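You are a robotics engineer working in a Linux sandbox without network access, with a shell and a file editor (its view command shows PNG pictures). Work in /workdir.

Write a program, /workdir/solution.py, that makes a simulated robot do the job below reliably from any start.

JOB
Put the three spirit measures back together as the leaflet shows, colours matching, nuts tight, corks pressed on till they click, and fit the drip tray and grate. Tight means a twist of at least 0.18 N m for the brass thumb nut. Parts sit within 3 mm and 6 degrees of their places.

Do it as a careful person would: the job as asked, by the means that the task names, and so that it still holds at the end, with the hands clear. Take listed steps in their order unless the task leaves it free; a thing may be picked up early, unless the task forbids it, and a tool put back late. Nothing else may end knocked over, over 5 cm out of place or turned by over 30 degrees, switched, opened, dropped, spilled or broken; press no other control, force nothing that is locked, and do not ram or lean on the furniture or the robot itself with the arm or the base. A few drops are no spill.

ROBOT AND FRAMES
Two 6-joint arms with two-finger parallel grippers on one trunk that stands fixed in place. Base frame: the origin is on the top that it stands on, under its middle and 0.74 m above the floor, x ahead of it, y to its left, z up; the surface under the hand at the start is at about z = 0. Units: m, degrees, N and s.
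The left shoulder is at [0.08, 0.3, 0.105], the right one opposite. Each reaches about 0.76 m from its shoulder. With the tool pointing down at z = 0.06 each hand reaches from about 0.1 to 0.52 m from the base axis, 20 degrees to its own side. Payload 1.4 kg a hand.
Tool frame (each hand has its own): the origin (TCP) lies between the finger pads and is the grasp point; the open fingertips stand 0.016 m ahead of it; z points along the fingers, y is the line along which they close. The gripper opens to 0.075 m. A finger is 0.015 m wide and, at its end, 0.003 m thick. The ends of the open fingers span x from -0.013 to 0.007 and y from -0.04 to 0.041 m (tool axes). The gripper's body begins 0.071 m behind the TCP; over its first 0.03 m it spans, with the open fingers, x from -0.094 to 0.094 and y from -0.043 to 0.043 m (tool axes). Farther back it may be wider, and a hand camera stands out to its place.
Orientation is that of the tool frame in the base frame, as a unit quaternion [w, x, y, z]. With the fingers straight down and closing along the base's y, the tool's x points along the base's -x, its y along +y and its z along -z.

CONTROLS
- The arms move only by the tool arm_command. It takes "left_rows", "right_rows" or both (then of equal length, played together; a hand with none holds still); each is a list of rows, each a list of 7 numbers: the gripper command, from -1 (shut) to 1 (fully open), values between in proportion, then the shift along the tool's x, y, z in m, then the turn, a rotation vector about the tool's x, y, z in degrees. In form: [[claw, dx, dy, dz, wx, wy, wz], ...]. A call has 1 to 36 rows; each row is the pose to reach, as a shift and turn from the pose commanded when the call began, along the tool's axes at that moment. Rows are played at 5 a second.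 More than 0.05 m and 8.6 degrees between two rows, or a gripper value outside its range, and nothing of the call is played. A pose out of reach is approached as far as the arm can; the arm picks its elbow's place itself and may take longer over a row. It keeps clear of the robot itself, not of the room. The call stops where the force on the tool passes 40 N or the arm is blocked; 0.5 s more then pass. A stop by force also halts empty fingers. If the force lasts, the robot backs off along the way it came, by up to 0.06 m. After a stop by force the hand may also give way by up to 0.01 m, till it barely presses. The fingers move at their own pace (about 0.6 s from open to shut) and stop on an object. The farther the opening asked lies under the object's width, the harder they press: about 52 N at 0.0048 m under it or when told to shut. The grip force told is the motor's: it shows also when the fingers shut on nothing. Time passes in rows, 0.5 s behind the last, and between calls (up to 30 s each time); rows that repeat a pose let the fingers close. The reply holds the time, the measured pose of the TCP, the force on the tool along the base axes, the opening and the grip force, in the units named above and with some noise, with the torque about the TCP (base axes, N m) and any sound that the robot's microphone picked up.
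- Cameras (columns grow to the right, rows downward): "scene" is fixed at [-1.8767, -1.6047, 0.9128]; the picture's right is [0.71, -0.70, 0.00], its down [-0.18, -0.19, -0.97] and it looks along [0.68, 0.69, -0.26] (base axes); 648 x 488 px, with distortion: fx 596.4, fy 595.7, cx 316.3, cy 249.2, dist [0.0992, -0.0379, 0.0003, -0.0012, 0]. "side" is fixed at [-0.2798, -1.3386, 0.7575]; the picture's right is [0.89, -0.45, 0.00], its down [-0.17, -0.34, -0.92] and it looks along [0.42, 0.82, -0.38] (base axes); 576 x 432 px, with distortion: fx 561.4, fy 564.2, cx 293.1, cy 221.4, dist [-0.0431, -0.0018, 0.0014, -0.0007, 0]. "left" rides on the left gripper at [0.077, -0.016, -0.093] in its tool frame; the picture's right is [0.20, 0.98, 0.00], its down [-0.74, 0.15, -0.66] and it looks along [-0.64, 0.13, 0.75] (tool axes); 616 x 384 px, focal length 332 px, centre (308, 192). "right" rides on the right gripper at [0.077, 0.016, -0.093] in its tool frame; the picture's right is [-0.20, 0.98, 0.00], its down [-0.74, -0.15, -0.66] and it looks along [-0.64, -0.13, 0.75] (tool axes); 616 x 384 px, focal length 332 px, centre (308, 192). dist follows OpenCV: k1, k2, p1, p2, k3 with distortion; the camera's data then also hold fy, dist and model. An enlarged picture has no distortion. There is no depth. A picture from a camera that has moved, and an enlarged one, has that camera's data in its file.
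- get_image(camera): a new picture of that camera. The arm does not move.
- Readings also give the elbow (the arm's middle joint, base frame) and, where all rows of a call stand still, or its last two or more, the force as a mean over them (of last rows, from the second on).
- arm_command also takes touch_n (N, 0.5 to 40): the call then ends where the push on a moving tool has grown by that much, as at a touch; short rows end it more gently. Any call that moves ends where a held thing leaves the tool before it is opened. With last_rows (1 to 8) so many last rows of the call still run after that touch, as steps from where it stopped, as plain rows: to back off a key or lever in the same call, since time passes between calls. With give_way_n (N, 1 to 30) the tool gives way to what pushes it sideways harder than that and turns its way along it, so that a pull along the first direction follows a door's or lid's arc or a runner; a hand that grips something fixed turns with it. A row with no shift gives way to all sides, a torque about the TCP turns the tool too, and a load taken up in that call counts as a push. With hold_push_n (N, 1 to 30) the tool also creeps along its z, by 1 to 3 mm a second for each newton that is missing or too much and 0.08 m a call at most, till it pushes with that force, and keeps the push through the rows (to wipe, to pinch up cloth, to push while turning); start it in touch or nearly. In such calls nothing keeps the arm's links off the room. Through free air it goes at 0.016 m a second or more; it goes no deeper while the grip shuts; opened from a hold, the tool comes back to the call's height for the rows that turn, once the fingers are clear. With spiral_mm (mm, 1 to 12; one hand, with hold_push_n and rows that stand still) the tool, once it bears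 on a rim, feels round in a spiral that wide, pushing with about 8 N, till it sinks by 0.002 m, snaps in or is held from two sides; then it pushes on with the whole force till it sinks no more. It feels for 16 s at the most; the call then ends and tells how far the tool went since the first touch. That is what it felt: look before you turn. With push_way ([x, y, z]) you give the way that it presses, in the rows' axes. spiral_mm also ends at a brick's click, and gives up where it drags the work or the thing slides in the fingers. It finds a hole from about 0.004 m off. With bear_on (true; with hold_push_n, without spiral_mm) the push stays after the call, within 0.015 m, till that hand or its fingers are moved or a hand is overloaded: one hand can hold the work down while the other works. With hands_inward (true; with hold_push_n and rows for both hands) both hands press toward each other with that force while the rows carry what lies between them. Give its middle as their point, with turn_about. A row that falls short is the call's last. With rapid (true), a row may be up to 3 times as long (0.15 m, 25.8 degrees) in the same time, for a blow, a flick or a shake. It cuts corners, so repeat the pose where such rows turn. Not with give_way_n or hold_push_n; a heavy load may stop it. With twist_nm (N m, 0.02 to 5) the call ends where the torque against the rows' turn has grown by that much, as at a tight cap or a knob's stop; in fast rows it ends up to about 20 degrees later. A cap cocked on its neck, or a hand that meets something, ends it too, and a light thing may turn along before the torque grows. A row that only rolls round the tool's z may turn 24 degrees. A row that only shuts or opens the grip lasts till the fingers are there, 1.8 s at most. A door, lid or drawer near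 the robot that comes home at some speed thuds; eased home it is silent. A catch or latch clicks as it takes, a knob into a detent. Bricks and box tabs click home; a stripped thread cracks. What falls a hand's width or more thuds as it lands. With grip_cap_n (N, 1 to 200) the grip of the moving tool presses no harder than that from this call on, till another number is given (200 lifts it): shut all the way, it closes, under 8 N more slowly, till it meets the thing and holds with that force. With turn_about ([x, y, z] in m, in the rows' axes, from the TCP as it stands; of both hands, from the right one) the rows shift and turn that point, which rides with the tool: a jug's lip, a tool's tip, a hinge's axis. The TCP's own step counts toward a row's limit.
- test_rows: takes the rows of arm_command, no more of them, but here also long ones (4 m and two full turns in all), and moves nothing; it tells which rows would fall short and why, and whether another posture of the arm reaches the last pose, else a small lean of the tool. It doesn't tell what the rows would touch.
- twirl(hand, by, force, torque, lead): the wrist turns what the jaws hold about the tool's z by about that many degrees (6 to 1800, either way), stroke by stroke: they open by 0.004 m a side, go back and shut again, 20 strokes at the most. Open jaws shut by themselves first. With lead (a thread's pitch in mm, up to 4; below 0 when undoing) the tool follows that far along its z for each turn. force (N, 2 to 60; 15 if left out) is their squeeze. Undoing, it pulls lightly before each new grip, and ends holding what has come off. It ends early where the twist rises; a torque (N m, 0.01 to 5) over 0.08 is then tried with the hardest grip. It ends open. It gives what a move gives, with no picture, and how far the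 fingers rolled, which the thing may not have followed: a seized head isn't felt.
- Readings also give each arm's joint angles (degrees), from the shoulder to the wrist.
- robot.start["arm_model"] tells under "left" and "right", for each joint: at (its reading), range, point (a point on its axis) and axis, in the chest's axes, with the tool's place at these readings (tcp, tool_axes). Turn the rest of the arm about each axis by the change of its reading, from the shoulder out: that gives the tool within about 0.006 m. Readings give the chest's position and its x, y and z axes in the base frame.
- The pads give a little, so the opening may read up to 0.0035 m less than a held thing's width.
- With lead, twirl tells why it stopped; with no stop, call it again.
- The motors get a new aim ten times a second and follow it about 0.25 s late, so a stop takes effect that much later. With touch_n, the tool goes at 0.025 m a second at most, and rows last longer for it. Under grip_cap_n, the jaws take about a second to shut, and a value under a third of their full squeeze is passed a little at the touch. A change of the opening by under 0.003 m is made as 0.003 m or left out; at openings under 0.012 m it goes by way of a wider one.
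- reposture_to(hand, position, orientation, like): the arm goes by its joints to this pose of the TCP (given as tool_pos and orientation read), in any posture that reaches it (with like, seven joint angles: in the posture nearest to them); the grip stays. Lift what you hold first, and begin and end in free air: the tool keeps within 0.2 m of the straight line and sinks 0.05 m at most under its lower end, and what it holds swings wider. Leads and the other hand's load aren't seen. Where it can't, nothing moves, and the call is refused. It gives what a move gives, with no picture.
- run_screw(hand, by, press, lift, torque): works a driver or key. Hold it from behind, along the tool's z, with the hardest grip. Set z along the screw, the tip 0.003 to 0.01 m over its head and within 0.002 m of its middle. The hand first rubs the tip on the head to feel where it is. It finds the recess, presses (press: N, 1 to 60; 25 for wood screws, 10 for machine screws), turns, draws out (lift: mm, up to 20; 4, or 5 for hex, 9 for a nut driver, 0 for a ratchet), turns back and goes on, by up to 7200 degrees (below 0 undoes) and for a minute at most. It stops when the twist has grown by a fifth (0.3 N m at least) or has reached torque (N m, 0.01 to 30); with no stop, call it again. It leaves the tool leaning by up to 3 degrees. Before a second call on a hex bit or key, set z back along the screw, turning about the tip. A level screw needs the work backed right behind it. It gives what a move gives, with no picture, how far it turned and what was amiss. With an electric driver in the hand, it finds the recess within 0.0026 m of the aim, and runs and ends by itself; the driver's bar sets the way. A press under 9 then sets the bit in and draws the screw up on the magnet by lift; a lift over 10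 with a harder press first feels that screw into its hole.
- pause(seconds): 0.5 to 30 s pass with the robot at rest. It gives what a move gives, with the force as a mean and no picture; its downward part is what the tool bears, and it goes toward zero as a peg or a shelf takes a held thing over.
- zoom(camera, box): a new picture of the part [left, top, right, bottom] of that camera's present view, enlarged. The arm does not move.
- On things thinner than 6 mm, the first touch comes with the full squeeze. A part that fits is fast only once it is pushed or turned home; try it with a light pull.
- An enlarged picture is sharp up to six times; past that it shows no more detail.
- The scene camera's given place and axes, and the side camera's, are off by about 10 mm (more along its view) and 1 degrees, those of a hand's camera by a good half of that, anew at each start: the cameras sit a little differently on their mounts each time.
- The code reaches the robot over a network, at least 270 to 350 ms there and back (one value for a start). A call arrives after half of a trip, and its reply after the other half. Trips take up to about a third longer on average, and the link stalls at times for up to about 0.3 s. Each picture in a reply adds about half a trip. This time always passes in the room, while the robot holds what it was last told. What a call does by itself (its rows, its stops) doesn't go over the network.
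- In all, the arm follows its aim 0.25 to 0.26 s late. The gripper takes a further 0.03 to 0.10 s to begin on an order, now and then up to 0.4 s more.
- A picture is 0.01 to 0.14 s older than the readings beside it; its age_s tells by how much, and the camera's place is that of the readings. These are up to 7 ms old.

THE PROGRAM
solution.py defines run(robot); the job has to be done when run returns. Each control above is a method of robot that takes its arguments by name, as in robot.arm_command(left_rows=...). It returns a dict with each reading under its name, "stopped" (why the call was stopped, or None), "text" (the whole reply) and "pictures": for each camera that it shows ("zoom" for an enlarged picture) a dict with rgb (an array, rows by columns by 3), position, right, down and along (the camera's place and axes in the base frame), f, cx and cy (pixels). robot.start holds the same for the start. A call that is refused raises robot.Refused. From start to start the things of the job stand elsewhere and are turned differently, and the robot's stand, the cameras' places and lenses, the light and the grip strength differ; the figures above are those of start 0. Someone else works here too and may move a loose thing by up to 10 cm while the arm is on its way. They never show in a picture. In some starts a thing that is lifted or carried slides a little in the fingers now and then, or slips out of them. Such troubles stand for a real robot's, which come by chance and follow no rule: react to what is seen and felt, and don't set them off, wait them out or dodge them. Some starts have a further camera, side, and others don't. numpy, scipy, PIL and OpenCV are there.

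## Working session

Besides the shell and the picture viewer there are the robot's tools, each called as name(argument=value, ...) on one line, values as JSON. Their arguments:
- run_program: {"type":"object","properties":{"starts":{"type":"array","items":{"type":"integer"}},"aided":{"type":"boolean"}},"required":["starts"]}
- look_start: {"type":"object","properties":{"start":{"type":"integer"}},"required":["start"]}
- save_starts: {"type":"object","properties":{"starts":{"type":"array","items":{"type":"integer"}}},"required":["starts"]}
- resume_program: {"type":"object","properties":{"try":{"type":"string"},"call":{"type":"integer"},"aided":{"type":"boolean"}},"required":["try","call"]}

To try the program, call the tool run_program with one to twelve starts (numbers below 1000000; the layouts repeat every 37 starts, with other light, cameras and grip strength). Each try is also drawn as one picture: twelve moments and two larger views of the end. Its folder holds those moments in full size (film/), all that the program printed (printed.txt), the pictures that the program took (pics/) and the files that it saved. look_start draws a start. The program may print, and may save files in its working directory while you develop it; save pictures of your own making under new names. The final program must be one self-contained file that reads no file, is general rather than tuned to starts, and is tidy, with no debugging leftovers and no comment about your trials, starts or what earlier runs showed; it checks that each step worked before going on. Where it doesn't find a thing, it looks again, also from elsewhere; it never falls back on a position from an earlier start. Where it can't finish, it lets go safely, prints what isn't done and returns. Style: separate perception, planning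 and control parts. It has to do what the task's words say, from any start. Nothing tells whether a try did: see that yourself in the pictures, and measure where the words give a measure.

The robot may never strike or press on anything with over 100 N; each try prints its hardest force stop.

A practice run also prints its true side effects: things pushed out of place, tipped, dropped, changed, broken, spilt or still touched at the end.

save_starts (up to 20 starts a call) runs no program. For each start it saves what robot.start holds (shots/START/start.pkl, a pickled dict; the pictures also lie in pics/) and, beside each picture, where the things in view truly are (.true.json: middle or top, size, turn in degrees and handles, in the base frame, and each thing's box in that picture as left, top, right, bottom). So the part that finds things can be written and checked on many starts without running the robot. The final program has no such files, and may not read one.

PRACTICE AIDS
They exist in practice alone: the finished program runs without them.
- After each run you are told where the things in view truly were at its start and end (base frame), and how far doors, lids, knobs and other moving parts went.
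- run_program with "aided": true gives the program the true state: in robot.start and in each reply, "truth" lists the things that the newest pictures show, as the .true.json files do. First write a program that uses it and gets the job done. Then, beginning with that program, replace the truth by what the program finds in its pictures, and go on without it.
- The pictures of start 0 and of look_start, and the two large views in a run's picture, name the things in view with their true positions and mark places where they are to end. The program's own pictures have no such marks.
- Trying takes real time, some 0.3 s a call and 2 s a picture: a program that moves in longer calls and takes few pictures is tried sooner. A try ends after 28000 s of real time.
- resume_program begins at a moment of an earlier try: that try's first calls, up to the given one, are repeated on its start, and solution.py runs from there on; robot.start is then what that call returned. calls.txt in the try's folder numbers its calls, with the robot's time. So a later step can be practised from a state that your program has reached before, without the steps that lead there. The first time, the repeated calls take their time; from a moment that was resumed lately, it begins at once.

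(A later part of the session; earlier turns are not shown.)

```bash
cd /workdir; cat src/scene.py src/plan.py src/arm.py
```

```text
# ---------------------------------------------------------------- perception: what is where

def goal_of(kind, colour=None):
    """Where a part belongs, in the station's frame."""
    if not kind.round:
        return Pose((TRAY_X, 0, PLATE_HIGH[2] + TRAY_FLOOR * (kind is GRATE)))
    stack = [RING, TUBES[colour], HEADS[colour], NUT, CORK]
    feet = BEAM_HIGH[2] + np.cumsum([0, RING.height, TUBES[colour].height - SPIGOT, HEADS[colour].height, NUT.height])
    return Pose((0, ROD_Y[colour], SEAT_TOP if kind is FLOAT else feet[stack.index(kind)]))


class Scene:
    """The station with what is fitted to it, the loose parts and the room."""

    def __init__(self):
        self.calibration = Calibration()
        self.fitted = []                # kind, colour of its rod
        self.loose = []
        self.room = None

    @property
    def station(self):
        return self.calibration.station

    def station_shape(self):
        shape = base_shape()
        for kind, colour in self.fitted:
            shape.include(kind.shape, goal_of(kind, colour).p, weight=0.35)
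        return shape

    def locate_station(self, pictures, pivot=None):
        """Fits the station to pictures from one posture, learns from that and corrects their cameras."""
        calibration, hand, reading = self.calibration, pictures[0].hand, pictures[0].reading
        pivot = self.station @ (0, 0, 0.1) if pivot is None else pivot
        spread, shape = calibration.spread(hand, reading, pivot), self.station_shape()
        doubt = np.sqrt(np.diag(spread))
        turns = (0, -3, 3, -6, 6) if doubt[5] > 0.025 else (0,)
        fit = fit_shape(pictures, shape, self.station, spread, pivot, min(0.08, 3 * doubt[:3].max() + 0.002),
                        turned_about(self.station, pivot, turns), np.clip(doubt[:3].max(), 0.0015, 0.006))
        found = fit.support > 0.5 and fit.count > 40
        note('station', hand, 'doubt', doubt[:3] * 1000, 'shift', fit.pose.offset_from(self.station, pivot) * np.repeat((1000, 57.3), 3), round(fit.support, 2), fit.count)
        if found:
            calibration.learn(hand, reading, fit)
            self.correct(pictures)
        return found

    def correct(self, pictures):
        for picture in pictures:
            picture.camera = self.calibration.camera(picture.hand, picture.reading)

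    def on_station(self, point):
        local = (self.station.inv() @ point)[:2]
        return (local > PLATE_LOW[:2]).all() and (local < PLATE_HIGH[:2]).all()

    def without_station(self, picture):
        """A copy of the picture in which the station and the trunk count as hidden."""
        picture = copy.copy(picture)
        picture.blocked = picture.blocked.copy()
        picture.block(self.station @ corners_of(PLATE_LOW, PLATE_HIGH))
        picture.block(self.station @ corners_of(BEAM_LOW, BEAM_HIGH))
        for colour, y in ROD_Y.items():
            picture.block(self.station @ corners_of((-0.005, y - 0.005, 0.07), (0.005, y + 0.005, ROD_TOP[colour])))
        for kind, colour in self.fitted:
            picture.block(self.station @ goal_of(kind, colour) @ kind.hull)
        picture.block(corners_of((-0.035, -0.035, 0), (0.035, 0.035, 0.1)))
        return picture

    def take_in(self, pictures):
        """Brings the list of loose parts up to date with wide pictures."""
        pictures = [self.without_station(picture) for picture in pictures]
        sightings = []
        for picture in pictures:
            self.loose = [part for part in self.loose if not is_gone(picture, part)]
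            for part in opaque_parts(picture) + tube_parts(picture):
                part.trust *= min(1.0, 0.4 / np.linalg.norm(part.middle - picture.camera.p))
                sightings.append(part)
        for hand in {picture.hand for picture in pictures}:
            sightings += long_parts([picture for picture in pictures if picture.hand == hand])
        kept = []
        for part in sorted(sightings, key=lambda part: -part.trust):
            if not self.on_station(part.middle) and not any(overlap(part, other) for other in kept):
                kept.append(part.at_rest())
        for part in self.loose:
            again = [other for other in kept if overlap(part, other)]
            if part.sure and again and again[0].kind in relatives(part.kind) and part.kind.round:
                part.pose = part.pose.shifted((again[0].middle - part.middle) * (1, 1, 0))
                kept[kept.index(again[0])] = part
            elif not again:
                kept.append(part)
        self.loose = kept

    def obstacles(self, other_hand, its_posture, without=None, bare_rod=None):
        """All that is in an arm's way, but for one loose part or for what is on one rod."""
        obstacles, station = Obstacles(self.room), self.station
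        centres, radii = arm_balls(other_hand, its_posture[None], hand_balls(other_hand, FULL_OPENING)[::4])
        obstacles.balls = np.vstack([obstacles.balls, np.c_[centres[0], radii + 0.02]])
        obstacles.add_post(*ARM_BASE[other_hand][:2], 0.05, 0.15)
        if self.room is None:
            return obstacles
        obstacles.add_box(station, np.subtract(PLATE_LOW, (0, 0, 0.01)), (*PLATE_HIGH[:2], RIB_TOP))
        obstacles.add_box(station, (*BEAM_LOW[:2], 0), BEAM_HIGH)
        for colour, y in ROD_Y.items():
            obstacles.add_box(station, (-0.052, y - 0.004, 0.046), (0, y + 0.004, 0.066))
            obstacles.add_post(*(station @ (0, y, 0))[:2], 0.004 * (colour != bare_rod), ROD_TOP[colour])
            obstacles.add_post(*(station @ (0, y, 0))[:2], SEAT_RADIUS * (colour != bare_rod), SEAT_TOP)
        fitted = [Part(kind, station @ goal_of(kind, colour)) for kind, colour in self.fitted
                  if bare_rod is None or colour != bare_rod]
        for part in fitted + [part for part in self.loose if part is not without]:
            kind = part.kind
            if kind.round and part.upright:
                obstacles.add_post(*part.middle[:2], kind.half_size[0], part.middle[2] + kind.height / 2)
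            else:
                obstacles.add_box(part.pose, (*-kind.half_size, 0), (*kind.half_size, kind.height))
        return obstacles


def overlap(one, other):
    """Whether two sightings claim the same place."""
    a, b = ((part.pose @ part.kind.cells)[:, :2] for part in (one, other))
    if one.kind.round and other.kind.round:
        return np.linalg.norm((one.middle - other.middle)[:2]) < 0.03
    return np.linalg.norm(a[:, None] - b, axis=2).min() < 0.008


def is_gone(picture, part):
    """Whether the picture shows bare table where an opaque part was."""
    shown = picture.shows(picture.project(part.pose @ part.kind.hull)).mean()
    if part.kind in TUBES.values() or shown < (1 if part.kind.round else 0.5):
        return False
    return bare_mask(picture)[outline_mask(picture, part.kind, part.pose, 0.004)].mean() > 0.95


# ---------------------------------------------------------------- planning: grasps and views

FINGER_ROOM, STAND_OFF, LIFT = 0.016, 0.055, 0.05
MOST_STRAIN, RELAY_COST = 12, 2.5


def backed(tool, distance):
    return tool @ Pose((0, 0, -distance))


def strain(hand, stages, obstacles, opening):
    """For arrays of tool poses, one array for each stage of a move: how cramped the move is (inf if impossible)."""
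    postures = [inverse(hand, stage.p, stage.R) for stage in stages]
    room = np.min([np.fmin(joint_room(q), np.degrees(q[..., 2]) + 72) for q in postures], axis=0)
    level = np.abs(stages[0].R[..., 2, 1]) < 0.1
    gap, balls = np.where((room > 0) & level, 1.0, 0.0), hand_balls(hand, opening)
    for q in postures:
        live = gap > 0
        if live.any():
            gap[live] = np.minimum(gap[live], obstacles.clearance(hand, q[live], balls, 0.02))
    return np.where(gap > 0, (0.008 / gap.clip(1e-4)) ** 2 + (7 / room.clip(0.1)) ** 2, np.inf)


def tools_for(kind, pose, grasps):
    """The tool poses for all of a part's symmetries (rows) and the grasps (columns)."""
    return (pose @ kind.symmetries)[:, None] @ grasps


def table_strain(hand, kind, pose, grasps, obstacles):
    """For taking a part from the table or setting it down there."""
    tools = tools_for(kind, pose, grasps)
    cost = strain(hand, [tools, backed(tools, STAND_OFF), tools.raised(LIFT)], obstacles, kind.width + FINGER_ROOM)
    lowest = np.minimum(*((tools @ Pose(corner)).p[..., 2] for corner in FINGER_TIP)) - (pose @ kind.hull)[:, 2].min()
    return np.where(lowest > 0.0005, cost, np.inf)


def way_in(hand, kind, colour, station):
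    """The poses through which a part is brought to its place. A ring goes over its rod aslant."""
    goal = station @ goal_of(kind, colour)
    if not kind.round:
        over = 0.011 if kind is TRAY else 0.0195
        return [goal @ Pose(offset) for offset in ((-0.016, 0, 0.07), (-0.016, 0, over), (0, 0, over), (0, 0, 0))]
    top = ROD_TOP[colour] - goal.p[2]
    if kind is RING:
        aslant = turn_by(0.42 * unit(np.cross(goal.p - ARM_BASE[hand], UP)))
        return [Pose(goal.p + (top + 0.02) * UP, aslant @ goal.R), goal.raised(top - 0.05), goal.raised(0.005)]
    return [goal.raised(top + 0.014), goal.raised(max(0.0, top - 0.06) if kind is FLOAT else 0.0)]


def fitting_strain(hand, kind, colour, grasps, station, obstacles):
    """For bringing a part to its place and leaving it there."""
    stages = [tools_for(kind, pose, grasps) for pose in way_in(hand, kind, colour, station)[::-1]]
    return strain(hand, stages + [backed(stages[0], 0.04)], obstacles, kind.width + (0.01 if kind.round else 0.006))


def lean_of(grasps):
    return np.arctan2(-grasps.R[..., 2, 0], -grasps.R[..., 2, 2])


def dislike(kind):
    """For each grasp, how far its lean is from the one that serves that kind best."""
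    best = np.radians({RING: -25, CORK: 75, TRAY: 0, GRATE: 0}.get(kind, 25))
    return 0.6 * (1 - np.exp(-(wrap(lean_of(kind.grasps) - best) / 0.4) ** 2))


class Move:
    """One pick: the hand, the tool in the part's frame, and where the part is set down if not in its place."""

    def __init__(self, cost, hand, grasp, relay=None):
        self.cost, self.hand, self.grasp, self.relay = cost, hand, grasp, relay


def best_move(hand, kind, taking, leaving, relay=None, extra=0.0):
    total = sum(np.where(cost < MOST_STRAIN, cost, np.inf).min(0) for cost in (taking, leaving)) + dislike(kind)
    grasp = total.argmin()
    return Move(total[grasp] + extra, hand, kind.symmetries[taking[:, grasp].argmin()] @ kind.grasps[grasp], relay)


def free_spots(scene, kind, obstacles, count=8):
    """Places between the arms where there is bare table with room round it."""
    points = np.mgrid[0.12:0.52:0.02, -0.34:0.35:0.02, 0.02:0.03].reshape(3, -1).T
    ground = scene.room.ground
    room = obstacles.distance(points * (1, 1, 0.3)).clip(None, 0.08) - kind.half_size.min()
    merit = room - 0.12 * np.linalg.norm((points[:, :2] - (0.3, 0)) * (0.6, 1), axis=1)
    merit[(room < 0.02) | ~ndimage.binary_closing(ground.bare, disc(3))[ground.cells(points)]] = -np.inf
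    spots = []
    while len(spots) < count and np.isfinite(merit.max()):
        spots.append(points[merit.argmax()])
        merit[np.linalg.norm(points - spots[-1], axis=1) < 0.06] = -np.inf
    return spots


def plan_move(scene, part, colour, obstacles_for):
    """The best next pick toward fitting a part: straight to its place, or to where it can be taken anew."""
    kind, grasps = part.kind, part.kind.grasps
    table = {hand: obstacles_for(hand, without=part) for hand in HANDS}
    lying = part.pose if scene.on_station(part.middle) else part.pose.raised(-(part.pose @ kind.hull)[:, 2].min())
    taking = {hand: table_strain(hand, kind, lying, grasps, table[hand]) for hand in HANDS}
    fitting = {hand: fitting_strain(hand, kind, colour, grasps, scene.station, obstacles_for(hand, part, colour))
               for hand in HANDS}
    moves = [best_move(hand, kind, taking[hand], fitting[hand]) for hand in HANDS]
    able = [hand for hand in HANDS if taking[hand].min() < MOST_STRAIN]
    if able and min(move.cost for move in moves) > RELAY_COST + 1:
        ways = ways_to_rest(kind) if kind.round else [(Pose(), yaw) for yaw in np.arange(6) * np.pi / 6]
        ways = [(rest, yaw) for rest, yaw in ways if kind is CORK or not part.upright or rest is kind.rests[0]
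                or part.pose.R[2, 2] < 0]
        for spot, (rest, yaw) in itertools.product(free_spots(scene, kind, table[able[0]]), ways):
            pose = resting(rest, spot, yaw)
            if table[able[0]].distance(pose @ kind.hull + 0.005 * UP).min() < 0.012:
                continue
            there = {hand: table_strain(hand, kind, pose, grasps, table[hand]) for hand in HANDS}
            onward = min(best_move(hand, kind, there[hand], fitting[hand]).cost for hand in HANDS)
            onward = min(onward, 30 + 10 * np.linalg.norm(spot - scene.station.p))
            moves += [best_move(hand, kind, taking[hand], there[hand], pose, onward + RELAY_COST) for hand in able]
    best = min(moves, key=lambda move: move.cost)
    return best if np.isfinite(best.cost) else None


def view_posture(hand, point, start, obstacles, balls, distance=0.27, elevation=60, azimuth=None, seed=0):
    """A posture from which the camera has the point in free view, just clear of the fingertips, and its cost."""
    random, count, mount = np.random.default_rng(seed), 2500, nominal_mount(hand)
    around = random.uniform(-np.pi, np.pi, count) if azimuth is None else azimuth + random.normal(size=count) * 0.25
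    up = np.radians(elevation + 12 * random.normal(size=count)).clip(0.3, 1.5)
    scale = np.exp(0.15 * random.normal(size=count))
    eyes = point + (distance * scale)[:, None] * np.c_[np.cos(around) * np.cos(up), np.sin(around) * np.cos(up), np.sin(up)]
    R = (about(2, around) @ about(1, -np.pi / 2 - up) @ about(2, random.uniform(-np.pi, np.pi, count))
         @ turn_between(unit([0, -0.18, 1]), UP) @ mount.R.T)
    q = inverse(hand, eyes - R @ mount.p, R)
    cost = ((up - np.radians(elevation)) / 0.3) ** 2 + (np.log(scale) / 0.2) ** 2 + 2 * travel(start, q)
    if azimuth is not None:
        cost += (wrap(around - azimuth) / 0.3) ** 2
    order = np.argsort(np.where((joint_room(q) > 5) & (q[:, 2] > -1.1), cost, np.inf))[:200]
    order = order[(joint_room(q[order]) > 5) & (obstacles.clearance(hand, q[order], balls) > 0.035)]
    if not len(order):
        return None, np.inf
    rays = point + unit(eyes[order] - point)[:, None] * np.arange(0.06, distance - 0.03, 0.015)[:, None]
    cost = cost[order] + 6 * (1 - obstacles.distance(rays).min(1) / 0.025).clip(0, 1.5)
    return q[order[cost.argmin()]], cost.min()


# ---------------------------------------------------------------- control: one arm

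class Trouble(Exception):
    """A step that did not go as it should."""


ROW_TIME, ROW_SHIFT, ROW_TURN = 0.2, 0.044, np.radians(7.8)


def dead_band(hand, q):
    """How far friction holds each joint behind its command."""
    return np.radians([0.22, 0.3, 0.2, 0.25, 0.27, 0.22] + np.abs(gravity_torques(hand, q)) * [0, 0.05, 0.05, 0.12, 0, 0])


def rows_along(hand, corners, pace=1.0):
    """Postures, one for each row, along a joint path; they start and end gently."""
    fine = np.vstack([np.linspace(a, b, 25)[:-1] for a, b in zip(corners, corners[1:])] + [corners[-1]])
    places, axes = arm_frames(hand, fine)
    turns = np.linalg.norm(turn_of(axes[-1][1:] @ axes[-1][:-1].swapaxes(1, 2)), axis=1)
    shifts = np.linalg.norm(np.diff(places[-1], axis=0), axis=1)
    joints = np.abs(np.diff(fine, axis=0)).max(1)
    done = np.r_[0, np.cumsum(np.max([shifts / ROW_SHIFT, turns / ROW_TURN, joints / 0.2], axis=0) / pace + 1e-9)]
    count = int(done[-1] + 1.4) + 1
    steps = np.minimum(1, np.minimum(0.55 * np.arange(1, count + 1), 0.4 * np.arange(count, 0, -1)))
    return np.array([np.interp(np.cumsum(steps) / steps.sum() * done[-1], done, column) for column in fine.T]).T


class Arm:
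    """An arm with its gripper and camera. Poses and postures are true ones, unless they are called readings."""

    def __init__(self, robot, hand, calibration):
        self.robot, self.hand, self.calibration = robot, hand, calibration
        self.opening, self.held = FULL_OPENING, None      # the held part's pose is in the tool frame
        self.reply = robot.start
        self.commanded = self.read_pose()
        self.lens = robot.start['pictures'][hand]
        self.table_tint = table_tint(self.lens['rgb'])

    def read_pose(self):
        w, x, y, z = self.reply[self.hand + '_orientation']
        return Pose(self.reply[self.hand + '_tool_pos'], Rotation.from_quat([x, y, z, w]).as_matrix())

    @property
    def reading(self):
        """The joint readings, refined by the tool's place, which is read more finely."""
        yaw, shoulder, _, elbow, pitch, swing, roll = np.radians(self.reply[self.hand + '_joint angles'])
        side = side_of(self.hand)
        q = np.array([side * yaw, shoulder, elbow - np.pi / 2, pitch, side * (np.pi / 2 - swing), side * roll])
        return q + np.linalg.pinv(jacobian(self.hand, q)[:3], 0.05) @ (self.read_pose().p - forward(self.hand, q).p)

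    @property
    def posture(self):
        return self.reading + self.calibration.stray(self.hand, self.reading)

    @property
    def pose(self):
        return forward(self.hand, self.posture)

    @property
    def gap(self):
        return self.reply[self.hand + '_finger_gap']

    @property
    def balls(self):
        load = self.held and np.insert(self.held.pose @ self.held.kind.cells, 3, self.held.kind.cell_radius, axis=1)
        return hand_balls(self.hand, max(self.gap, self.opening), load)

    def reading_for(self, posture):
        return np.clip(posture - self.calibration.stray(self.hand, posture), JOINT_LOW, JOINT_HIGH)

    def posture_for(self, pose):
        posture = inverse(self.hand, pose.p, pose.R)
        if joint_room(posture) < -1:
            raise Trouble('the pose is out of reach')
        return posture

    def call(self, name, **arguments):
        before = self.reading
        self.reply = getattr(self.robot, name)(**arguments)
        self.calibration.moved(self.hand, travel(before, self.reading))
        return self.reply

    def fix_command(self):
        """Makes the commanded pose a known one. Only for free air."""
        self.commanded = self.read_pose()
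        self.call('reposture_to', hand=self.hand, position=self.reply[self.hand + '_tool_pos'],
                  orientation=self.reply[self.hand + '_orientation'], like=self.reply[self.hand + '_joint angles'])

    def play(self, poses, openings=None, **options):
        """Commands the poses, given as readings, row by row. Returns why it was stopped, or None."""
        openings = np.broadcast_to(self.opening if openings is None else openings, len(poses))
        for first in range(0, len(poses), 36):
            batch = [self.commanded.inv() @ pose for pose in poses[first:first + 36]]
            rows = [[2 * opening / FULL_OPENING - 1, *pose.p, *np.degrees(turn_of(pose.R))]
                    for pose, opening in zip(batch, openings[first:])]
            reply = self.call('arm_command', **{self.hand + '_rows': np.array(rows).tolist()}, **options)
            self.commanded, self.opening = poses[first + len(batch) - 1], openings[first + len(batch) - 1]
            why = reply['stopped'] or ('out of reach' if 'out of reach' in reply['text'] else None)
            if why:
                self.commanded = self.read_pose()
                return why
        return None

    def follow(self, corners, pace=1.0):
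        start = inverse(self.hand, self.commanded.p, self.commanded.R)
        start = start if joint_room(start) > -1 else self.reading
        corners = np.array([start] + [self.reading_for(q) for q in corners[1:]])
        why = self.play([forward(self.hand, q) for q in rows_along(self.hand, corners, pace)])
        if why:
            raise Trouble(f'the {self.hand} arm was held up: {why}')

    def go(self, posture, obstacles, opening=None):
        if opening is not None and abs(opening - self.opening) > 0.002:
            self.set_opening(opening)
        path = plan_path(self.hand, self.posture, posture, obstacles, self.balls)
        if path is None:
            raise Trouble(f'the {self.hand} arm has no free way')
        self.follow(path)

    def trace(self, poses, **options):
        """Passes through the poses, one a row, with each joint commanded ahead by its friction."""
        postures = np.array([self.reading] + [self.reading_for(self.posture_for(pose)) for pose in poses])
        ahead = np.nan_to_num(inverse(self.hand, self.commanded.p, self.commanded.R) - postures[0])
        lead, commands = ahead, []
        for before, q in zip(postures, postures[1:]):
            band = dead_band(self.hand, q)
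            lead = np.clip(lead + 4 * (q - before), -band, band)
            commands.append(forward(self.hand, np.clip(q + lead, JOINT_LOW, JOINT_HIGH)))
        return self.play(commands, **options)

    def slide(self, goal, speed=0.06, **options):
        start = self.pose
        way = goal.offset_from(start, start.p)
        count = int(max(np.linalg.norm(way[:3]) / (speed * ROW_TIME), np.linalg.norm(way[3:]) / 0.08)) + 1
        shares = np.arange(1, count + 1) / count
        return self.trace([start.toward(goal, share) for share in np.r_[shares[:-1], 1 - 0.25 / count, 1]], **options)

    def lower(self, goal):
        self.slide(goal, 0.02)

    def settle(self, goal, tolerance=0.0007, tries=5):
        """Nudges the command until the tool rests at the goal; height counts half."""
        for _ in range(tries):
            miss = goal.offset_from(self.pose, self.pose.p)
            if np.linalg.norm(miss * (1, 1, 0.5, 0.03, 0.03, 0.03)) < tolerance:
                break
            self.play([self.commanded.nudged(0.85 * miss, self.commanded.p)])

    def set_opening(self, opening, **options):
        self.opening = float(np.clip(opening, 0, FULL_OPENING))
        self.play([self.commanded], **options)

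    def picture(self, point=None, span=0.06):
        """A new picture; with a point, an enlarged one that shows 'span' metres from top to bottom around it."""
        if point is None:
            data = self.robot.get_image(camera=self.hand)['pictures'][self.hand]
        else:
            lens = self.lens
            size = np.array(lens['rgb'].shape[1::-1])
            local = self.calibration.camera(self.hand, self.reading).inv() @ point
            half = size / 2 * np.clip(span * lens['f'] / local[2] / size[1], 1 / 6, 1)
            middle = np.clip((lens['cx'], lens['cy']) + lens['f'] * local[:2] / local[2], half, size - half)
            box = np.r_[middle - half, middle + half].round().astype(int).tolist()
            data = self.robot.zoom(camera=self.hand, box=box)['pictures']['zoom']
        return self.framed(data)

    def framed(self, data):
        """The picture with its camera's true pose, and with the hand marked as hiding what lies behind it."""
        picture = Picture(data, self.calibration.mounts[self.hand])
        picture.hand, picture.reading, picture.tint = self.hand, self.reading, tint_of(picture.rgb) - self.table_tint
        for hull in FINGER_HULLS:
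            for side in (1, -1):
                picture.block((hull + (0, self.gap / 2, 0)) * (1, side, 1), 0.0005)
        picture.block(PALM_HULL)
        picture.camera = self.calibration.camera(self.hand, self.reading)
        return picture
```

```bash
cd /workdir; cat src/work.py src/e6.py src/e5.py src/log.py
```

```text
# ---------------------------------------------------------------- control: the job

PARKED = (-40, -35, 5, 84, 0, 0)
SURVEY = [(yaw, -25, -3, 84, 40, 105) for yaw in (-20, 10, 40, 80, -55, -95, -135)]
REAR_SURVEY = [(yaw, -25, -3, 84, -40, -105) for yaw in (-100, -142)] + [(115, -32, 0, 84, 40, 105), (125, -40, 12, 84, -20, -80)]
HELD = np.array([0.003, 0.0007, 0.003, 0.015, 0.08, 0.03])      # how far a part may sit from where it was (tool axes)
NEEDED = {**dict.fromkeys((RING, FLOAT, NUT, CORK), 3), **dict.fromkeys((*TUBES.values(), *HEADS.values(), TRAY, GRATE), 1)}


def span_for(kind):
    """How much an enlarged picture of such a part shows."""
    return 1.3 * max(kind.height, 2 * kind.half_size[0]) + 0.02 if kind.round else 0.2


class Worker:
    """Handles parts with whichever arm suits, while the other waits out of the way."""

    def __init__(self, robot):
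        self.scene = Scene()
        self.arms = {hand: Arm(robot, hand, self.scene.calibration) for hand in HANDS}
        self.views = []

    # -- moving

    def obstacles(self, hand, without=None, bare_rod=None):
        """What is in this hand's way once the other is parked."""
        other = HANDS[hand == 'left']
        return self.scene.obstacles(other, mirrored(other, PARKED), without, bare_rod)

    def park(self, arm):
        if travel(arm.posture, mirrored(arm.hand, PARKED)) > 0.03:
            arm.go(mirrored(arm.hand, PARKED), self.obstacles(arm.hand))

    def use(self, hand):
        self.park(self.arms[HANDS[hand == 'left']])
        return self.arms[hand]

    def rise(self, arm):
        """From the start, straight up and back, before anything is known about the table."""
        x, y, z = arm.commanded.p
        arm.play([Pose((x - 0.0008 * lean, y, max(z, 0.13 + 0.0046 * lean)), tool_axes(0, np.radians(lean)))
                  for lean in (1, 6, 11, 16, 22, 28, 34, 40)])
        arm.fix_command()
        arm.follow([arm.posture, mirrored(arm.hand, PARKED)])

    # -- looking

    def find_mount(self, arm):
        for posture in SURVEY[:3]:
            arm.follow([arm.posture, mirrored(arm.hand, posture)])
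            picture = arm.picture(arm.pose @ (0, 0, 0.005), 0.065)
            picture.camera, picture.blocked[:] = nominal_mount(arm.hand), 0
            mount = fit_mount(arm.hand, [picture])
            if mount:
                self.scene.calibration.mounts[arm.hand] = mount
                return
        raise Trouble(f'the {arm.hand} camera does not make out its fingers')

    def sweep(self, arm, postures):
        """Wide pictures from the postures that can be reached."""
        pictures = []
        arm.set_opening(0)
        for posture in postures:
            obstacles, posture = self.obstacles(arm.hand), mirrored(arm.hand, posture)
            if obstacles.clearance(arm.hand, posture, arm.balls)[0] > 0.02 or self.scene.room:
                arm.go(posture, obstacles)
                pictures.append(arm.picture())
        return pictures

    def survey(self):
        """Finds the station, where the hands truly are, the loose parts and the room."""
        scene = self.scene
        for arm in self.arms.values():
            self.rise(arm)
        for hand in HANDS:
            self.find_mount(self.use(hand))
            self.views += self.sweep(self.use(hand), SURVEY)
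        views = {hand: [view for view in self.views if view.hand == hand] for hand in HANDS}
        found = {hand: find_station(views[hand]) for hand in HANDS}
        nearer, farther = sorted(HANDS, key=lambda hand: -found[hand][0])
        if found[nearer][0] < 0.45:
            raise Trouble('the station is nowhere to be seen')
        scene.calibration.place_station(found[nearer][1])
        for hand in (nearer, farther):
            for view in clearest(views[hand], scene.station @ corners_of(BEAM_LOW, BEAM_HIGH), 2):
                scene.calibration.moved(hand, 0.1)
                scene.correct([view])
                scene.locate_station([view])
        scene.correct(self.views)
        scene.take_in(self.views)
        scene.room = Room(self.views, scene.station, scene.loose)
        for hand in HANDS[::-1]:
            self.calibrate(self.use(hand))

    def calibrate(self, arm):
        """Looks at the station from several sides, to learn how this arm strays from its readings."""
        middle = self.scene.station @ (0, 0, 0.1)
        toward = heading_of(ARM_BASE[arm.hand] - middle)
        arm.set_opening(FULL_OPENING)
        for turn, elevation in ((0.7, 45), (-0.6, 45), (0, 32)):
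            obstacles = self.obstacles(arm.hand)
            posture, _ = view_posture(arm.hand, middle, arm.posture, obstacles, arm.balls, 0.3, elevation, toward + turn)
            if posture is not None:
                arm.go(posture, obstacles)
                self.scene.locate_station([arm.picture()])

    def look_at(self, point, seed=0):
        """Brings a camera over the point and updates the parts there. Returns its arm, or None."""
        options = [(*view_posture(hand, point, arm.posture, self.obstacles(hand), hand_balls(hand, FULL_OPENING), seed=seed), hand)
                   for hand, arm in self.arms.items()]
        posture, _, hand = min(options, key=lambda option: option[1] + 4 * np.linalg.norm(point - ARM_BASE[option[2]]))
        if posture is None:
            return None
        arm = self.use(hand)
        arm.go(posture, self.obstacles(hand), FULL_OPENING)
        self.views.append(arm.picture())
        self.scene.take_in(self.views[-1:])
        return arm

    def inspect(self, part, seed=0):
        """A close look at a spotted part. Returns what is there, or None."""
        scene = self.scene
        arm = self.look_at(part.middle, seed)
        there = [other for other in scene.loose if overlap(part, other) and other.kind in relatives(part.kind)]
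        scene.loose = [other for other in scene.loose if other not in there]
        if arm and there:
            span = 0.16 if part.kind in TUBES.values() else span_for(part.kind) + 0.01
            seen = identify(scene.without_station(arm.picture(there[0].middle, span)), there[0])
            note('inspect', part.kind.name, '->', seen.kind.name, seen.middle, seen.pose.R[:, 2], round(seen.trust, 2))
            if seen.trust > 0.5:
                seen.sure = True
                scene.loose = [other for other in scene.loose if not overlap(seen, other)] + [seen]
                return seen
        return None

    def search(self):
        """Looks farther and farther afield, yielding after each look."""
        scene = self.scene
        for y in (0.06, -0.06):
            yield self.look_at(scene.station @ (0.085, y, 0))
        for postures in (REAR_SURVEY, SURVEY):
            for hand in HANDS:
                views = self.sweep(self.use(hand), postures)
                self.views += views
                scene.take_in(views)
                scene.room = Room(self.views, scene.station, scene.loose)
                yield

    def find(self, kind):
        """A loose part of this kind, freshly seen from near."""
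        search = self.search()
        while True:
            spotted = [part for part in self.scene.loose if part.kind is kind]
            spotted = spotted or [part for part in self.scene.loose if part.kind in relatives(kind) and not part.sure]
            if spotted:
                part = self.inspect(max(spotted, key=lambda part: part.trust - 0.5 * np.linalg.norm(part.middle - self.scene.station.p)))
                if part and part.kind is kind:
                    return part
            elif next(search, False) is False:
                raise Trouble(f'no {kind.name} is to be found')

    def see_held(self, arm, picture=None):
        """Measures how the part sits in the fingers."""
        kind, tool = arm.held.kind, arm.pose
        guess = tool @ arm.held.pose
        picture = picture or arm.picture(guess @ kind.middle, span_for(kind))
        axes = np.kron(np.eye(2), tool.R)
        fit = fit_shape([picture], kind.shape, guess, axes @ np.diag(HELD ** 2) @ axes.T, tool @ (-0.003, 0, 0.009), 0.006)
        x = (tool.inv() @ fit.pose).offset_from(arm.held.pose, np.array((-0.003, 0, 0.009)))
        note('held', kind.name, x[:3] * 1000, np.degrees(x[3:]), round(fit.support, 2), fit.count, 'gap', arm.gap)
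        if likeness(picture, kind, fit) < 0.35:
            raise Trouble(f'the {kind.name} does not show in the fingers')
        arm.held = Part(kind, tool.inv() @ fit.pose)

    def sight(self, arm, point):
        """Measures the station, and the held part beside it, near the given point."""
        kind = arm.held.kind
        close = arm.picture((point + arm.pose @ arm.held.middle) / 2, span_for(kind) + 0.02)
        self.see_held(arm, close)
        pictures = [close] if close.f < 1.3 * arm.lens['f'] else [arm.picture(), close]
        for picture in pictures:
            picture.block(arm.pose @ arm.held.pose @ kind.hull, 0.0005)
        if not self.scene.locate_station(pictures, point):
            raise Trouble('the station does not show beside the hand')

    # -- handling

    def take(self, part, move):
        arm, kind = self.use(move.hand), part.kind
        arm.go(arm.posture_for(backed(part.pose @ move.grasp, STAND_OFF)), self.obstacles(arm.hand), kind.width + FINGER_ROOM)
        seen = fit_part(arm.picture(part.middle, span_for(kind) + 0.01), kind, part.pose, 0.018)
        note('take', kind.name, arm.hand, (seen.middle - part.middle) * 1000, round(seen.trust, 2))
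        if seen.trust < 0.45:
            raise Trouble(f'the {kind.name} is no longer there')
        part.pose = seen.at_rest().pose
        tool = part.pose @ move.grasp
        arm.slide(backed(tool, 0.03))
        arm.settle(backed(tool, 0.03), 0.002)
        arm.slide(tool)
        arm.settle(tool)
        arm.set_opening(0, grip_cap_n=kind.squeeze)
        note('gripped', arm.gap, arm.reply[arm.hand + '_grip_force'], arm.pose.offset_from(tool, tool.p)[:3] * 1000)
        self.scene.loose.remove(part)
        arm.held = Part(kind, arm.pose.inv() @ part.pose)
        arm.slide(arm.pose.raised(LIFT), 0.1)
        self.see_held(arm)

    def tool_for(self, arm, goal):
        """The tool's pose that brings the held part to the goal, with the least turn its symmetries allow."""
        now, kind = arm.pose @ arm.held.pose, arm.held.kind
        if kind.round:
            R = turn_between(now.R[:, 2], goal.R[:, 2]) @ now.R
        else:
            R = max((goal @ kind.symmetries).R, key=lambda R: np.trace(R.T @ now.R))
        return Pose(goal.p, R) @ arm.held.pose.inv()

    def let_go(self, arm, room=0.012):
        arm.set_opening(arm.held.kind.width + room, grip_cap_n=200)
        arm.held = None
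        arm.slide(backed(arm.pose, 0.045), 0.1)

    def set_down(self, arm, pose):
        kind, grasp = arm.held.kind, Pose.stack([arm.held.pose.inv()])
        obstacles = self.obstacles(arm.hand)
        tools = tools_for(kind, pose, grasp)[:, 0]
        cost = strain(arm.hand, [tools, backed(tools, 0.045), tools.raised(LIFT)], obstacles, kind.width + 0.012)
        tool = tools[cost.argmin()]
        arm.go(arm.posture_for(tool.raised(LIFT)), obstacles)
        arm.slide(tool.raised(0.008))
        arm.lower(tool.raised(-0.01))
        self.scene.loose.append(Part(kind, arm.pose @ arm.held.pose).at_rest())
        note('set down', (arm.pose.p - tool.p) * 1000)
        self.let_go(arm)

    def fetch(self, kind, colour):
        """Returns the arm that holds such a part in a way that lets it be fitted."""
        for _ in range(4):
            part = self.find(kind)
            move = plan_move(self.scene, part, colour, self.obstacles)
            if move is None:
                raise Trouble(f'neither hand can get at the {kind.name}')
            note('move', kind.name, move.hand, 'cost', round(move.cost, 2), 'lean', np.degrees(np.arctan2(-move.grasp.R[2, 0], -move.grasp.R[2, 2])).round(), move.relay and move.relay.p)
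            self.take(part, move)
            if move.relay is None:
                return self.arms[move.hand]
            self.set_down(self.arms[move.hand], move.relay)
        raise Trouble(f'the {kind.name} cannot be brought into a useful grip')

    def bring(self, arm, colour):
        """Carries the held part to where its way in begins, and measures it against the station."""
        kind, scene = arm.held.kind, self.scene
        grasp, start = Pose.stack([arm.held.pose.inv()]), way_in(arm.hand, kind, colour, scene.station)[0]
        cost = fitting_strain(arm.hand, kind, colour, grasp, scene.station, self.obstacles(arm.hand, bare_rod=colour))[:, 0]
        if not np.isfinite(cost.min()):
            raise Trouble(f'the {kind.name} sits too badly in the fingers')
        note('bring', round(cost.min(), 1))
        arm.go(arm.posture_for(tools_for(kind, start, grasp)[cost.argmin(), 0]), self.obstacles(arm.hand))
        if kind not in TUBES.values():
            self.sight(arm, scene.station @ ((0, ROD_Y[colour], ROD_TOP[colour]) if kind.round else goal_of(kind).p))

    def aim(self, arm, colour, height):
        """The tool's pose with the held part that high over its place."""
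        return self.tool_for(arm, self.scene.station @ goal_of(arm.held.kind, colour).raised(height))

    def hover(self, arm, colour, height, tolerance=0.0007):
        tool = self.aim(arm, colour, height)
        arm.slide(tool)
        note('hover', round(height, 3), arm.pose.offset_from(tool, tool.p)[:3] * 1000, arm.reply[arm.hand + '_contact_force'])
        arm.settle(tool, tolerance)

    def lowest_hold(self, arm, colour):
        """How far over its place the held part is when the hand can follow it no farther down the rod."""
        kind = arm.held.kind
        heights = np.arange(0, ROD_TOP[colour] - goal_of(kind, colour).p[2], 0.002)
        tools = Pose.stack([self.aim(arm, colour, height) for height in heights])
        gaps = self.obstacles(arm.hand, bare_rod=colour).clearance(
            arm.hand, inverse(arm.hand, tools.p, tools.R), hand_balls(arm.hand, kind.width + 0.012))
        return heights[np.flatnonzero(np.r_[True, gaps[:-5] < 0.008])[-1]]

    def thread_on(self, arm, colour):
        """Lowers the held part over its rod, as far as it or the hand can go."""
        kind, goal = arm.held.kind, goal_of(arm.held.kind, colour)
        top = ROD_TOP[colour] - goal.p[2]
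        if kind is RING:
            self.hover(arm, colour, top - 0.05, 0.003)
        else:
            self.hover(arm, colour, top + 0.004, 0.003 if kind in TUBES.values() else 0.0007)
        if kind is FLOAT:
            self.hover(arm, colour, max(0.003, self.lowest_hold(arm, colour)))
            return
        if kind is RING or kind in TUBES.values():
            for height in (0.008,) if kind is RING else (FLOAT.height + 0.008, 0.005):
                self.hover(arm, colour, SEAT_TOP - goal.p[2] + height, 0.0015)
                self.sight(arm, self.scene.station @ (0, ROD_Y[colour], SEAT_TOP))
            self.hover(arm, colour, SEAT_TOP - goal.p[2] + 0.003)
        else:
            self.hover(arm, colour, SPIGOT + 0.004)
        tool = self.aim(arm, colour, 0)
        arm.lower(tool.raised(0.001 if kind is RING else -0.004))
        note('end', arm.pose.offset_from(tool, tool.p)[:3] * 1000, arm.reply[arm.hand + '_contact_force'])

    def check(self, arm, kind, colour):
        """Where the part now sits, as an offset from its place, and how well it showed."""
        scene = self.scene
        picture = arm.picture(scene.station @ goal_of(kind, colour) @ kind.middle, span_for(kind) + 0.04)
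        clear = copy.copy(picture)
        clear.blocked = picture.blocked.copy()
        clear.block(scene.station @ goal_of(kind, colour) @ kind.hull, 0.002)
        scene.locate_station([clear], scene.station @ goal_of(kind, colour).p)
        scene.correct([picture])
        goal = scene.station @ goal_of(kind, colour)
        seen = fit_part(picture, kind, goal, 0.015, [0.002, 0.002, 0.01, 0.1, 0.1, 0.05])
        offset = seen.pose.offset_from(goal, goal.p)
        note('check', kind.name, colour, scene.station.R.T @ offset[:3] * 1000, np.degrees(offset[3:]), round(seen.trust, 2))
        return offset, seen.trust

    def fit(self, kind, colour):
        arm = self.fetch(kind, colour)
        self.bring(arm, colour)
        self.thread_on(arm, colour)
        self.let_go(arm)
        self.check(arm, kind, colour)
        self.scene.fitted.append((kind, colour))


def strokes_for(w, colour):
    S = w.scene; goal = S.station @ goal_of(NUT, colour); best = []
    for hand in HANDS:
        obstacles = w.obstacles(hand, bare_rod=colour)
        turns = heading_of(S.station.R.T @ (goal.p - ARM_BASE[hand])) + np.radians(np.arange(110, -111, -2.5))
        for lean in np.radians([35, 40, 45, 50]):
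            grasps = Pose(np.zeros((len(turns), 3)), about(2, turns)) @ grasp_at((0, 0, 0), 0, lean, 0)
            cost = strain(hand, [(goal @ grasps).raised(h) for h in (0.003, 0.012)], obstacles, NUT.width + 0.01)
            runs, count = ndimage.label(cost < 2)
            for k in range(count): best.append(((runs == k + 1).sum(), hand, grasps[runs == k + 1], lean))
    n, hand, grasps, lean = max(best, key=lambda b: b[0]); note('strokes', hand, n * 2.5, np.degrees(lean))
    return hand, grasps[np.linspace(0, n - 1, int(np.ceil((n - 1) / 3)) + 1).round().astype(int)]


def nut_gap(w, arm, c, h):
    S = w.scene; goal = S.station @ goal_of(NUT, c)
    p = arm.picture(goal.raised(h).p, 0.06); clear = copy.copy(p); clear.blocked = p.blocked.copy(); clear.block(goal.raised(h) @ NUT.hull, .002)
    S.locate_station([clear], goal.p); S.correct([p]); goal = S.station @ goal_of(NUT, c)
    f = fit_shape([p], NUT.shape, goal.raised(h), [.002, .002, .004, .02, .02, .02], reach=.006)
    g = S.station @ goal_of(HEADS[c], c); p.block(f.pose @ NUT.hull)
    k = fit_shape([p], HEADS[c].shape, g, [.002, .002, .004, .02, .02, .02], reach=.006)
    h = (f.pose.p - goal.p - k.pose.p + g.p)[2]
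    note('   gap %.2f' % (h * 1000), (f.pose.p - goal.p) * 1000, round(f.support, 2), [(t['centre'], t['yaw'], t['tilt']) for t in ROBOT[0].truth if 'nut' in t['name'] and t['centre'][2] > .1])
    return h


def screw(w, c, extra):
    S = w.scene
    arm = w.fetch(NUT, c); w.bring(arm, c)
    top = ROD_TOP[c] - goal_of(NUT, c).p[2]
    w.hover(arm, c, top + .004); arm.slide(w.aim(arm, c, .014)); arm.lower(w.aim(arm, c, .006)); w.let_go(arm)
    S.fitted.append((NUT, c))
    hand, grasps = strokes_for(w, c); arm = w.use(hand); h = .009
    tools = lambda: list((S.station @ goal_of(NUT, c) @ grasps).raised(max(h - .001, .004)))
    arm.go(arm.posture_for(backed(tools()[-1], .04)), w.obstacles(hand), NUT.width + .012)
    h = nut_gap(w, arm, c, h); arm.slide(tools()[-1]); done = 0
    for k in range(45):
        back = [t.raised(.0015) for t in tools()[::-1]]
        arm.trace(back + back[-1:])
        if k % 4 == 0 or h < .001: h = nut_gap(w, arm, c, h)
        arm.settle(tools()[0], .002, 2)
        arm.set_opening(0, grip_cap_n=200 if extra and h < .0005 else 40)
        arm.trace(tools()[1:] + tools()[-1:]); r = arm.reply
        if h < .002: note('turned', arm.pose.offset_from(tools()[-1], arm.pose.p) * np.repeat((1000, 57.3), 3), r['right_contact_force'], 'Tz', r[hand + '_wrist_torque'][2], arm.gap, r[hand + '_grip_force'])
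        arm.set_opening(NUT.width + .012); done += h < .0002; h = max(0, h - .00044)
        if done > 1 + extra: break
    arm.slide(backed(arm.pose, .045))


def run(robot):
    w = restore('014_start0', 469); S = w.scene
    others = [p for p in S.loose if p.kind is NUT and p.middle[1] < .45 and np.linalg.norm(p.middle[:2] - (.15, -.385)) > .03]
    S.loose = [p for p in S.loose if p.kind not in TUBES.values() and p.middle[1] < .45]
    for p in S.loose:
        if p.kind is NUT and p not in others: p.trust = 5
    screw(w, 'red', 4); keep(w, 'nut red')
    S.loose = [p for p in S.loose if p.kind not in TUBES.values()]
    c = 'red'; arm = w.fetch(CORK, c); w.bring(arm, c); top = ROD_TOP[c] - goal_of(CORK, c).p[2]
    w.hover(arm, c, top + .004); keep(w, 'cork over pin')
    for h in np.arange(top - .004, -.004, -.003):
        t = w.aim(arm, c, h); arm.lower(t); note('cork', round(h * 1000), arm.pose.offset_from(t, t.p) * np.repeat((1000, 57.3), 3), arm.reply[arm.hand + '_contact_force'])
    arm.picture(S.station @ goal_of(CORK, c).p, .07)
    w.let_go(arm); w.check(arm, CORK, c); keep(w, 'cork on pin')


def run(robot):
    import traceback
    w = restore('013_start0', 339)
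    w.scene.loose = [p for p in w.scene.loose if p.kind not in TUBES.values()] + [Part(TUBES['yellow'], Pose((.314, .06, 0)))]
    try:
        w.fit(TUBES['yellow'], 'yellow'); keep(w, 'tube')
        for colour in COLOURS:
            w.scene.loose = [p for p in w.scene.loose if p.kind not in TUBES.values()]
            w.fit(HEADS[colour], colour); keep(w, 'head ' + colour)
        w.scene.loose = [p for p in w.scene.loose if p.kind not in TUBES.values() and p.middle[1] < .45]
        arm = w.fetch(NUT, 'green'); w.bring(arm, 'green')
        top = ROD_TOP['green'] - goal_of(NUT, 'green').p[2]
        w.hover(arm, 'green', top + .004); w.hover(arm, 'green', .016); keep(w, 'nut over thread')
    except Trouble:
        traceback.print_exc()


# ---- development only
import pickle
np.set_printoptions(precision=4,suppress=True,linewidth=170)
class Logged:
    def __init__(s,r): s.r=r; s.start=r.start; s.Refused=r.Refused; s.log=[]; s.tag=None; s.truth=r.start.get('truth'); s.base=0; s.room=0
    def save(s): pickle.dump(dict(start={k:v for k,v in s.start.items() if k!='pictures'},log=s.log,base=s.base),open('log.pkl','wb'))
    def __getattr__(s,name):
        def call(**k):
            try: o=getattr(s.r,name)(**k)
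            except s.Refused as e:
                print('REFUSED',name,e); s.log.append(dict(name=name,args=k,tag=s.tag,refused=str(e))); s.save(); raise
            s.log.append(dict(name=name,args=k,tag=s.tag,out={a:b for a,b in o.items() if a!='pictures'},pics={a:{c:d for c,d in b.items() if c!='rgb'} for a,b in o.get('pictures',{}).items()}))
            if o.get('pictures'): s.truth=o.get('truth')
            ex=[l for l in o['text'].split('\n') if not l.startswith(('left_','right_','chest','time','taken','stops so far')) and 'allow a turn' not in l and l.strip()]
            if ex and not o.get('pictures'): print('   #%d'%(len(s.log)+s.base),' | '.join(ex)[:330])
            if len(s.log)%20==0: s.save()
            return o
        return call
ROBOT=[None]
def note(*a):
    r=ROBOT[0]
    print('%4d'%(len(r.log)+r.base if r else 0),*[np.round(x,1 if np.abs(x).max()>1.01 else 3) if isinstance(x,np.ndarray) else x for x in a])
class _P(pickle.Pickler):
    def persistent_id(s,o):
        if isinstance(o,Kind): return ('kind',o.name)
        if isinstance(o,Logged): return ('robot',0)
        if isinstance(o,type) and globals().get(o.__name__) is o and o.__name__!='Rotation': return ('class',o.__name__)
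        if isinstance(o,Picture): return ('pic',0)
        if isinstance(o,Room): return ('room',0) if s.skip else None
class _U(pickle.Unpickler):
    def persistent_load(s,k):
        if k[0]=='kind': return [x for x in NEEDED if x.name==k[1]][0]
        if k[0]=='room': return _U(open(s.folder+'/room.pkl','rb')).load()
        return ROBOT[0] if k[0]=='robot' else globals()[k[1]] if k[0]=='class' else None
def keep(worker,name):
    r=ROBOT[0];n=len(r.log)+r.base;print('== state',name,'call',n)
    if getattr(r,'room',0) is not worker.scene.room:
        r.room=worker.scene.room;p=_P(open('room.pkl','wb'));p.skip=False;p.dump(r.room)
    p=_P(open(f'state_{n}.pkl','wb'));p.skip=True;p.dump(worker)
def restore(folder,n):
    u=_U(open(f'/workdir/runs/{folder}/state_{n}.pkl','rb'));u.folder='/workdir/runs/'+folder;w=u.load();w.views=[];r=ROBOT[0];r.base=n
    for h,a in w.arms.items():
        if not hasattr(a,'lens'):
            import json;a.lens=dict(json.load(open(f'{u.folder}/pics/000_{h}.json')),rgb=np.zeros((384,616,3),np.uint8))
    return w
_framed=Arm.framed
def _f(a,data):
    p=_framed(a,data);r=ROBOT[0];c=a.calibration
    r.log[-1]['view']=dict(hand=a.hand,cam=(p.camera.p,p.camera.R),mount=(c.mounts[a.hand].p,c.mounts[a.hand].R),state=c.state.copy(),cov=c.covariance.copy(),tint=a.table_tint,held=a.held and (a.held.kind.name,a.held.pose.p,a.held.pose.R),blocked=cv2.imencode('.png',p.blocked)[1],reading=a.reading,gap=a.gap)
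    return p
Arm.framed=_f
_run=run
def run(robot):
    r=ROBOT[0]=Logged(robot)
    try: _run(r)
    finally: r.save()
```

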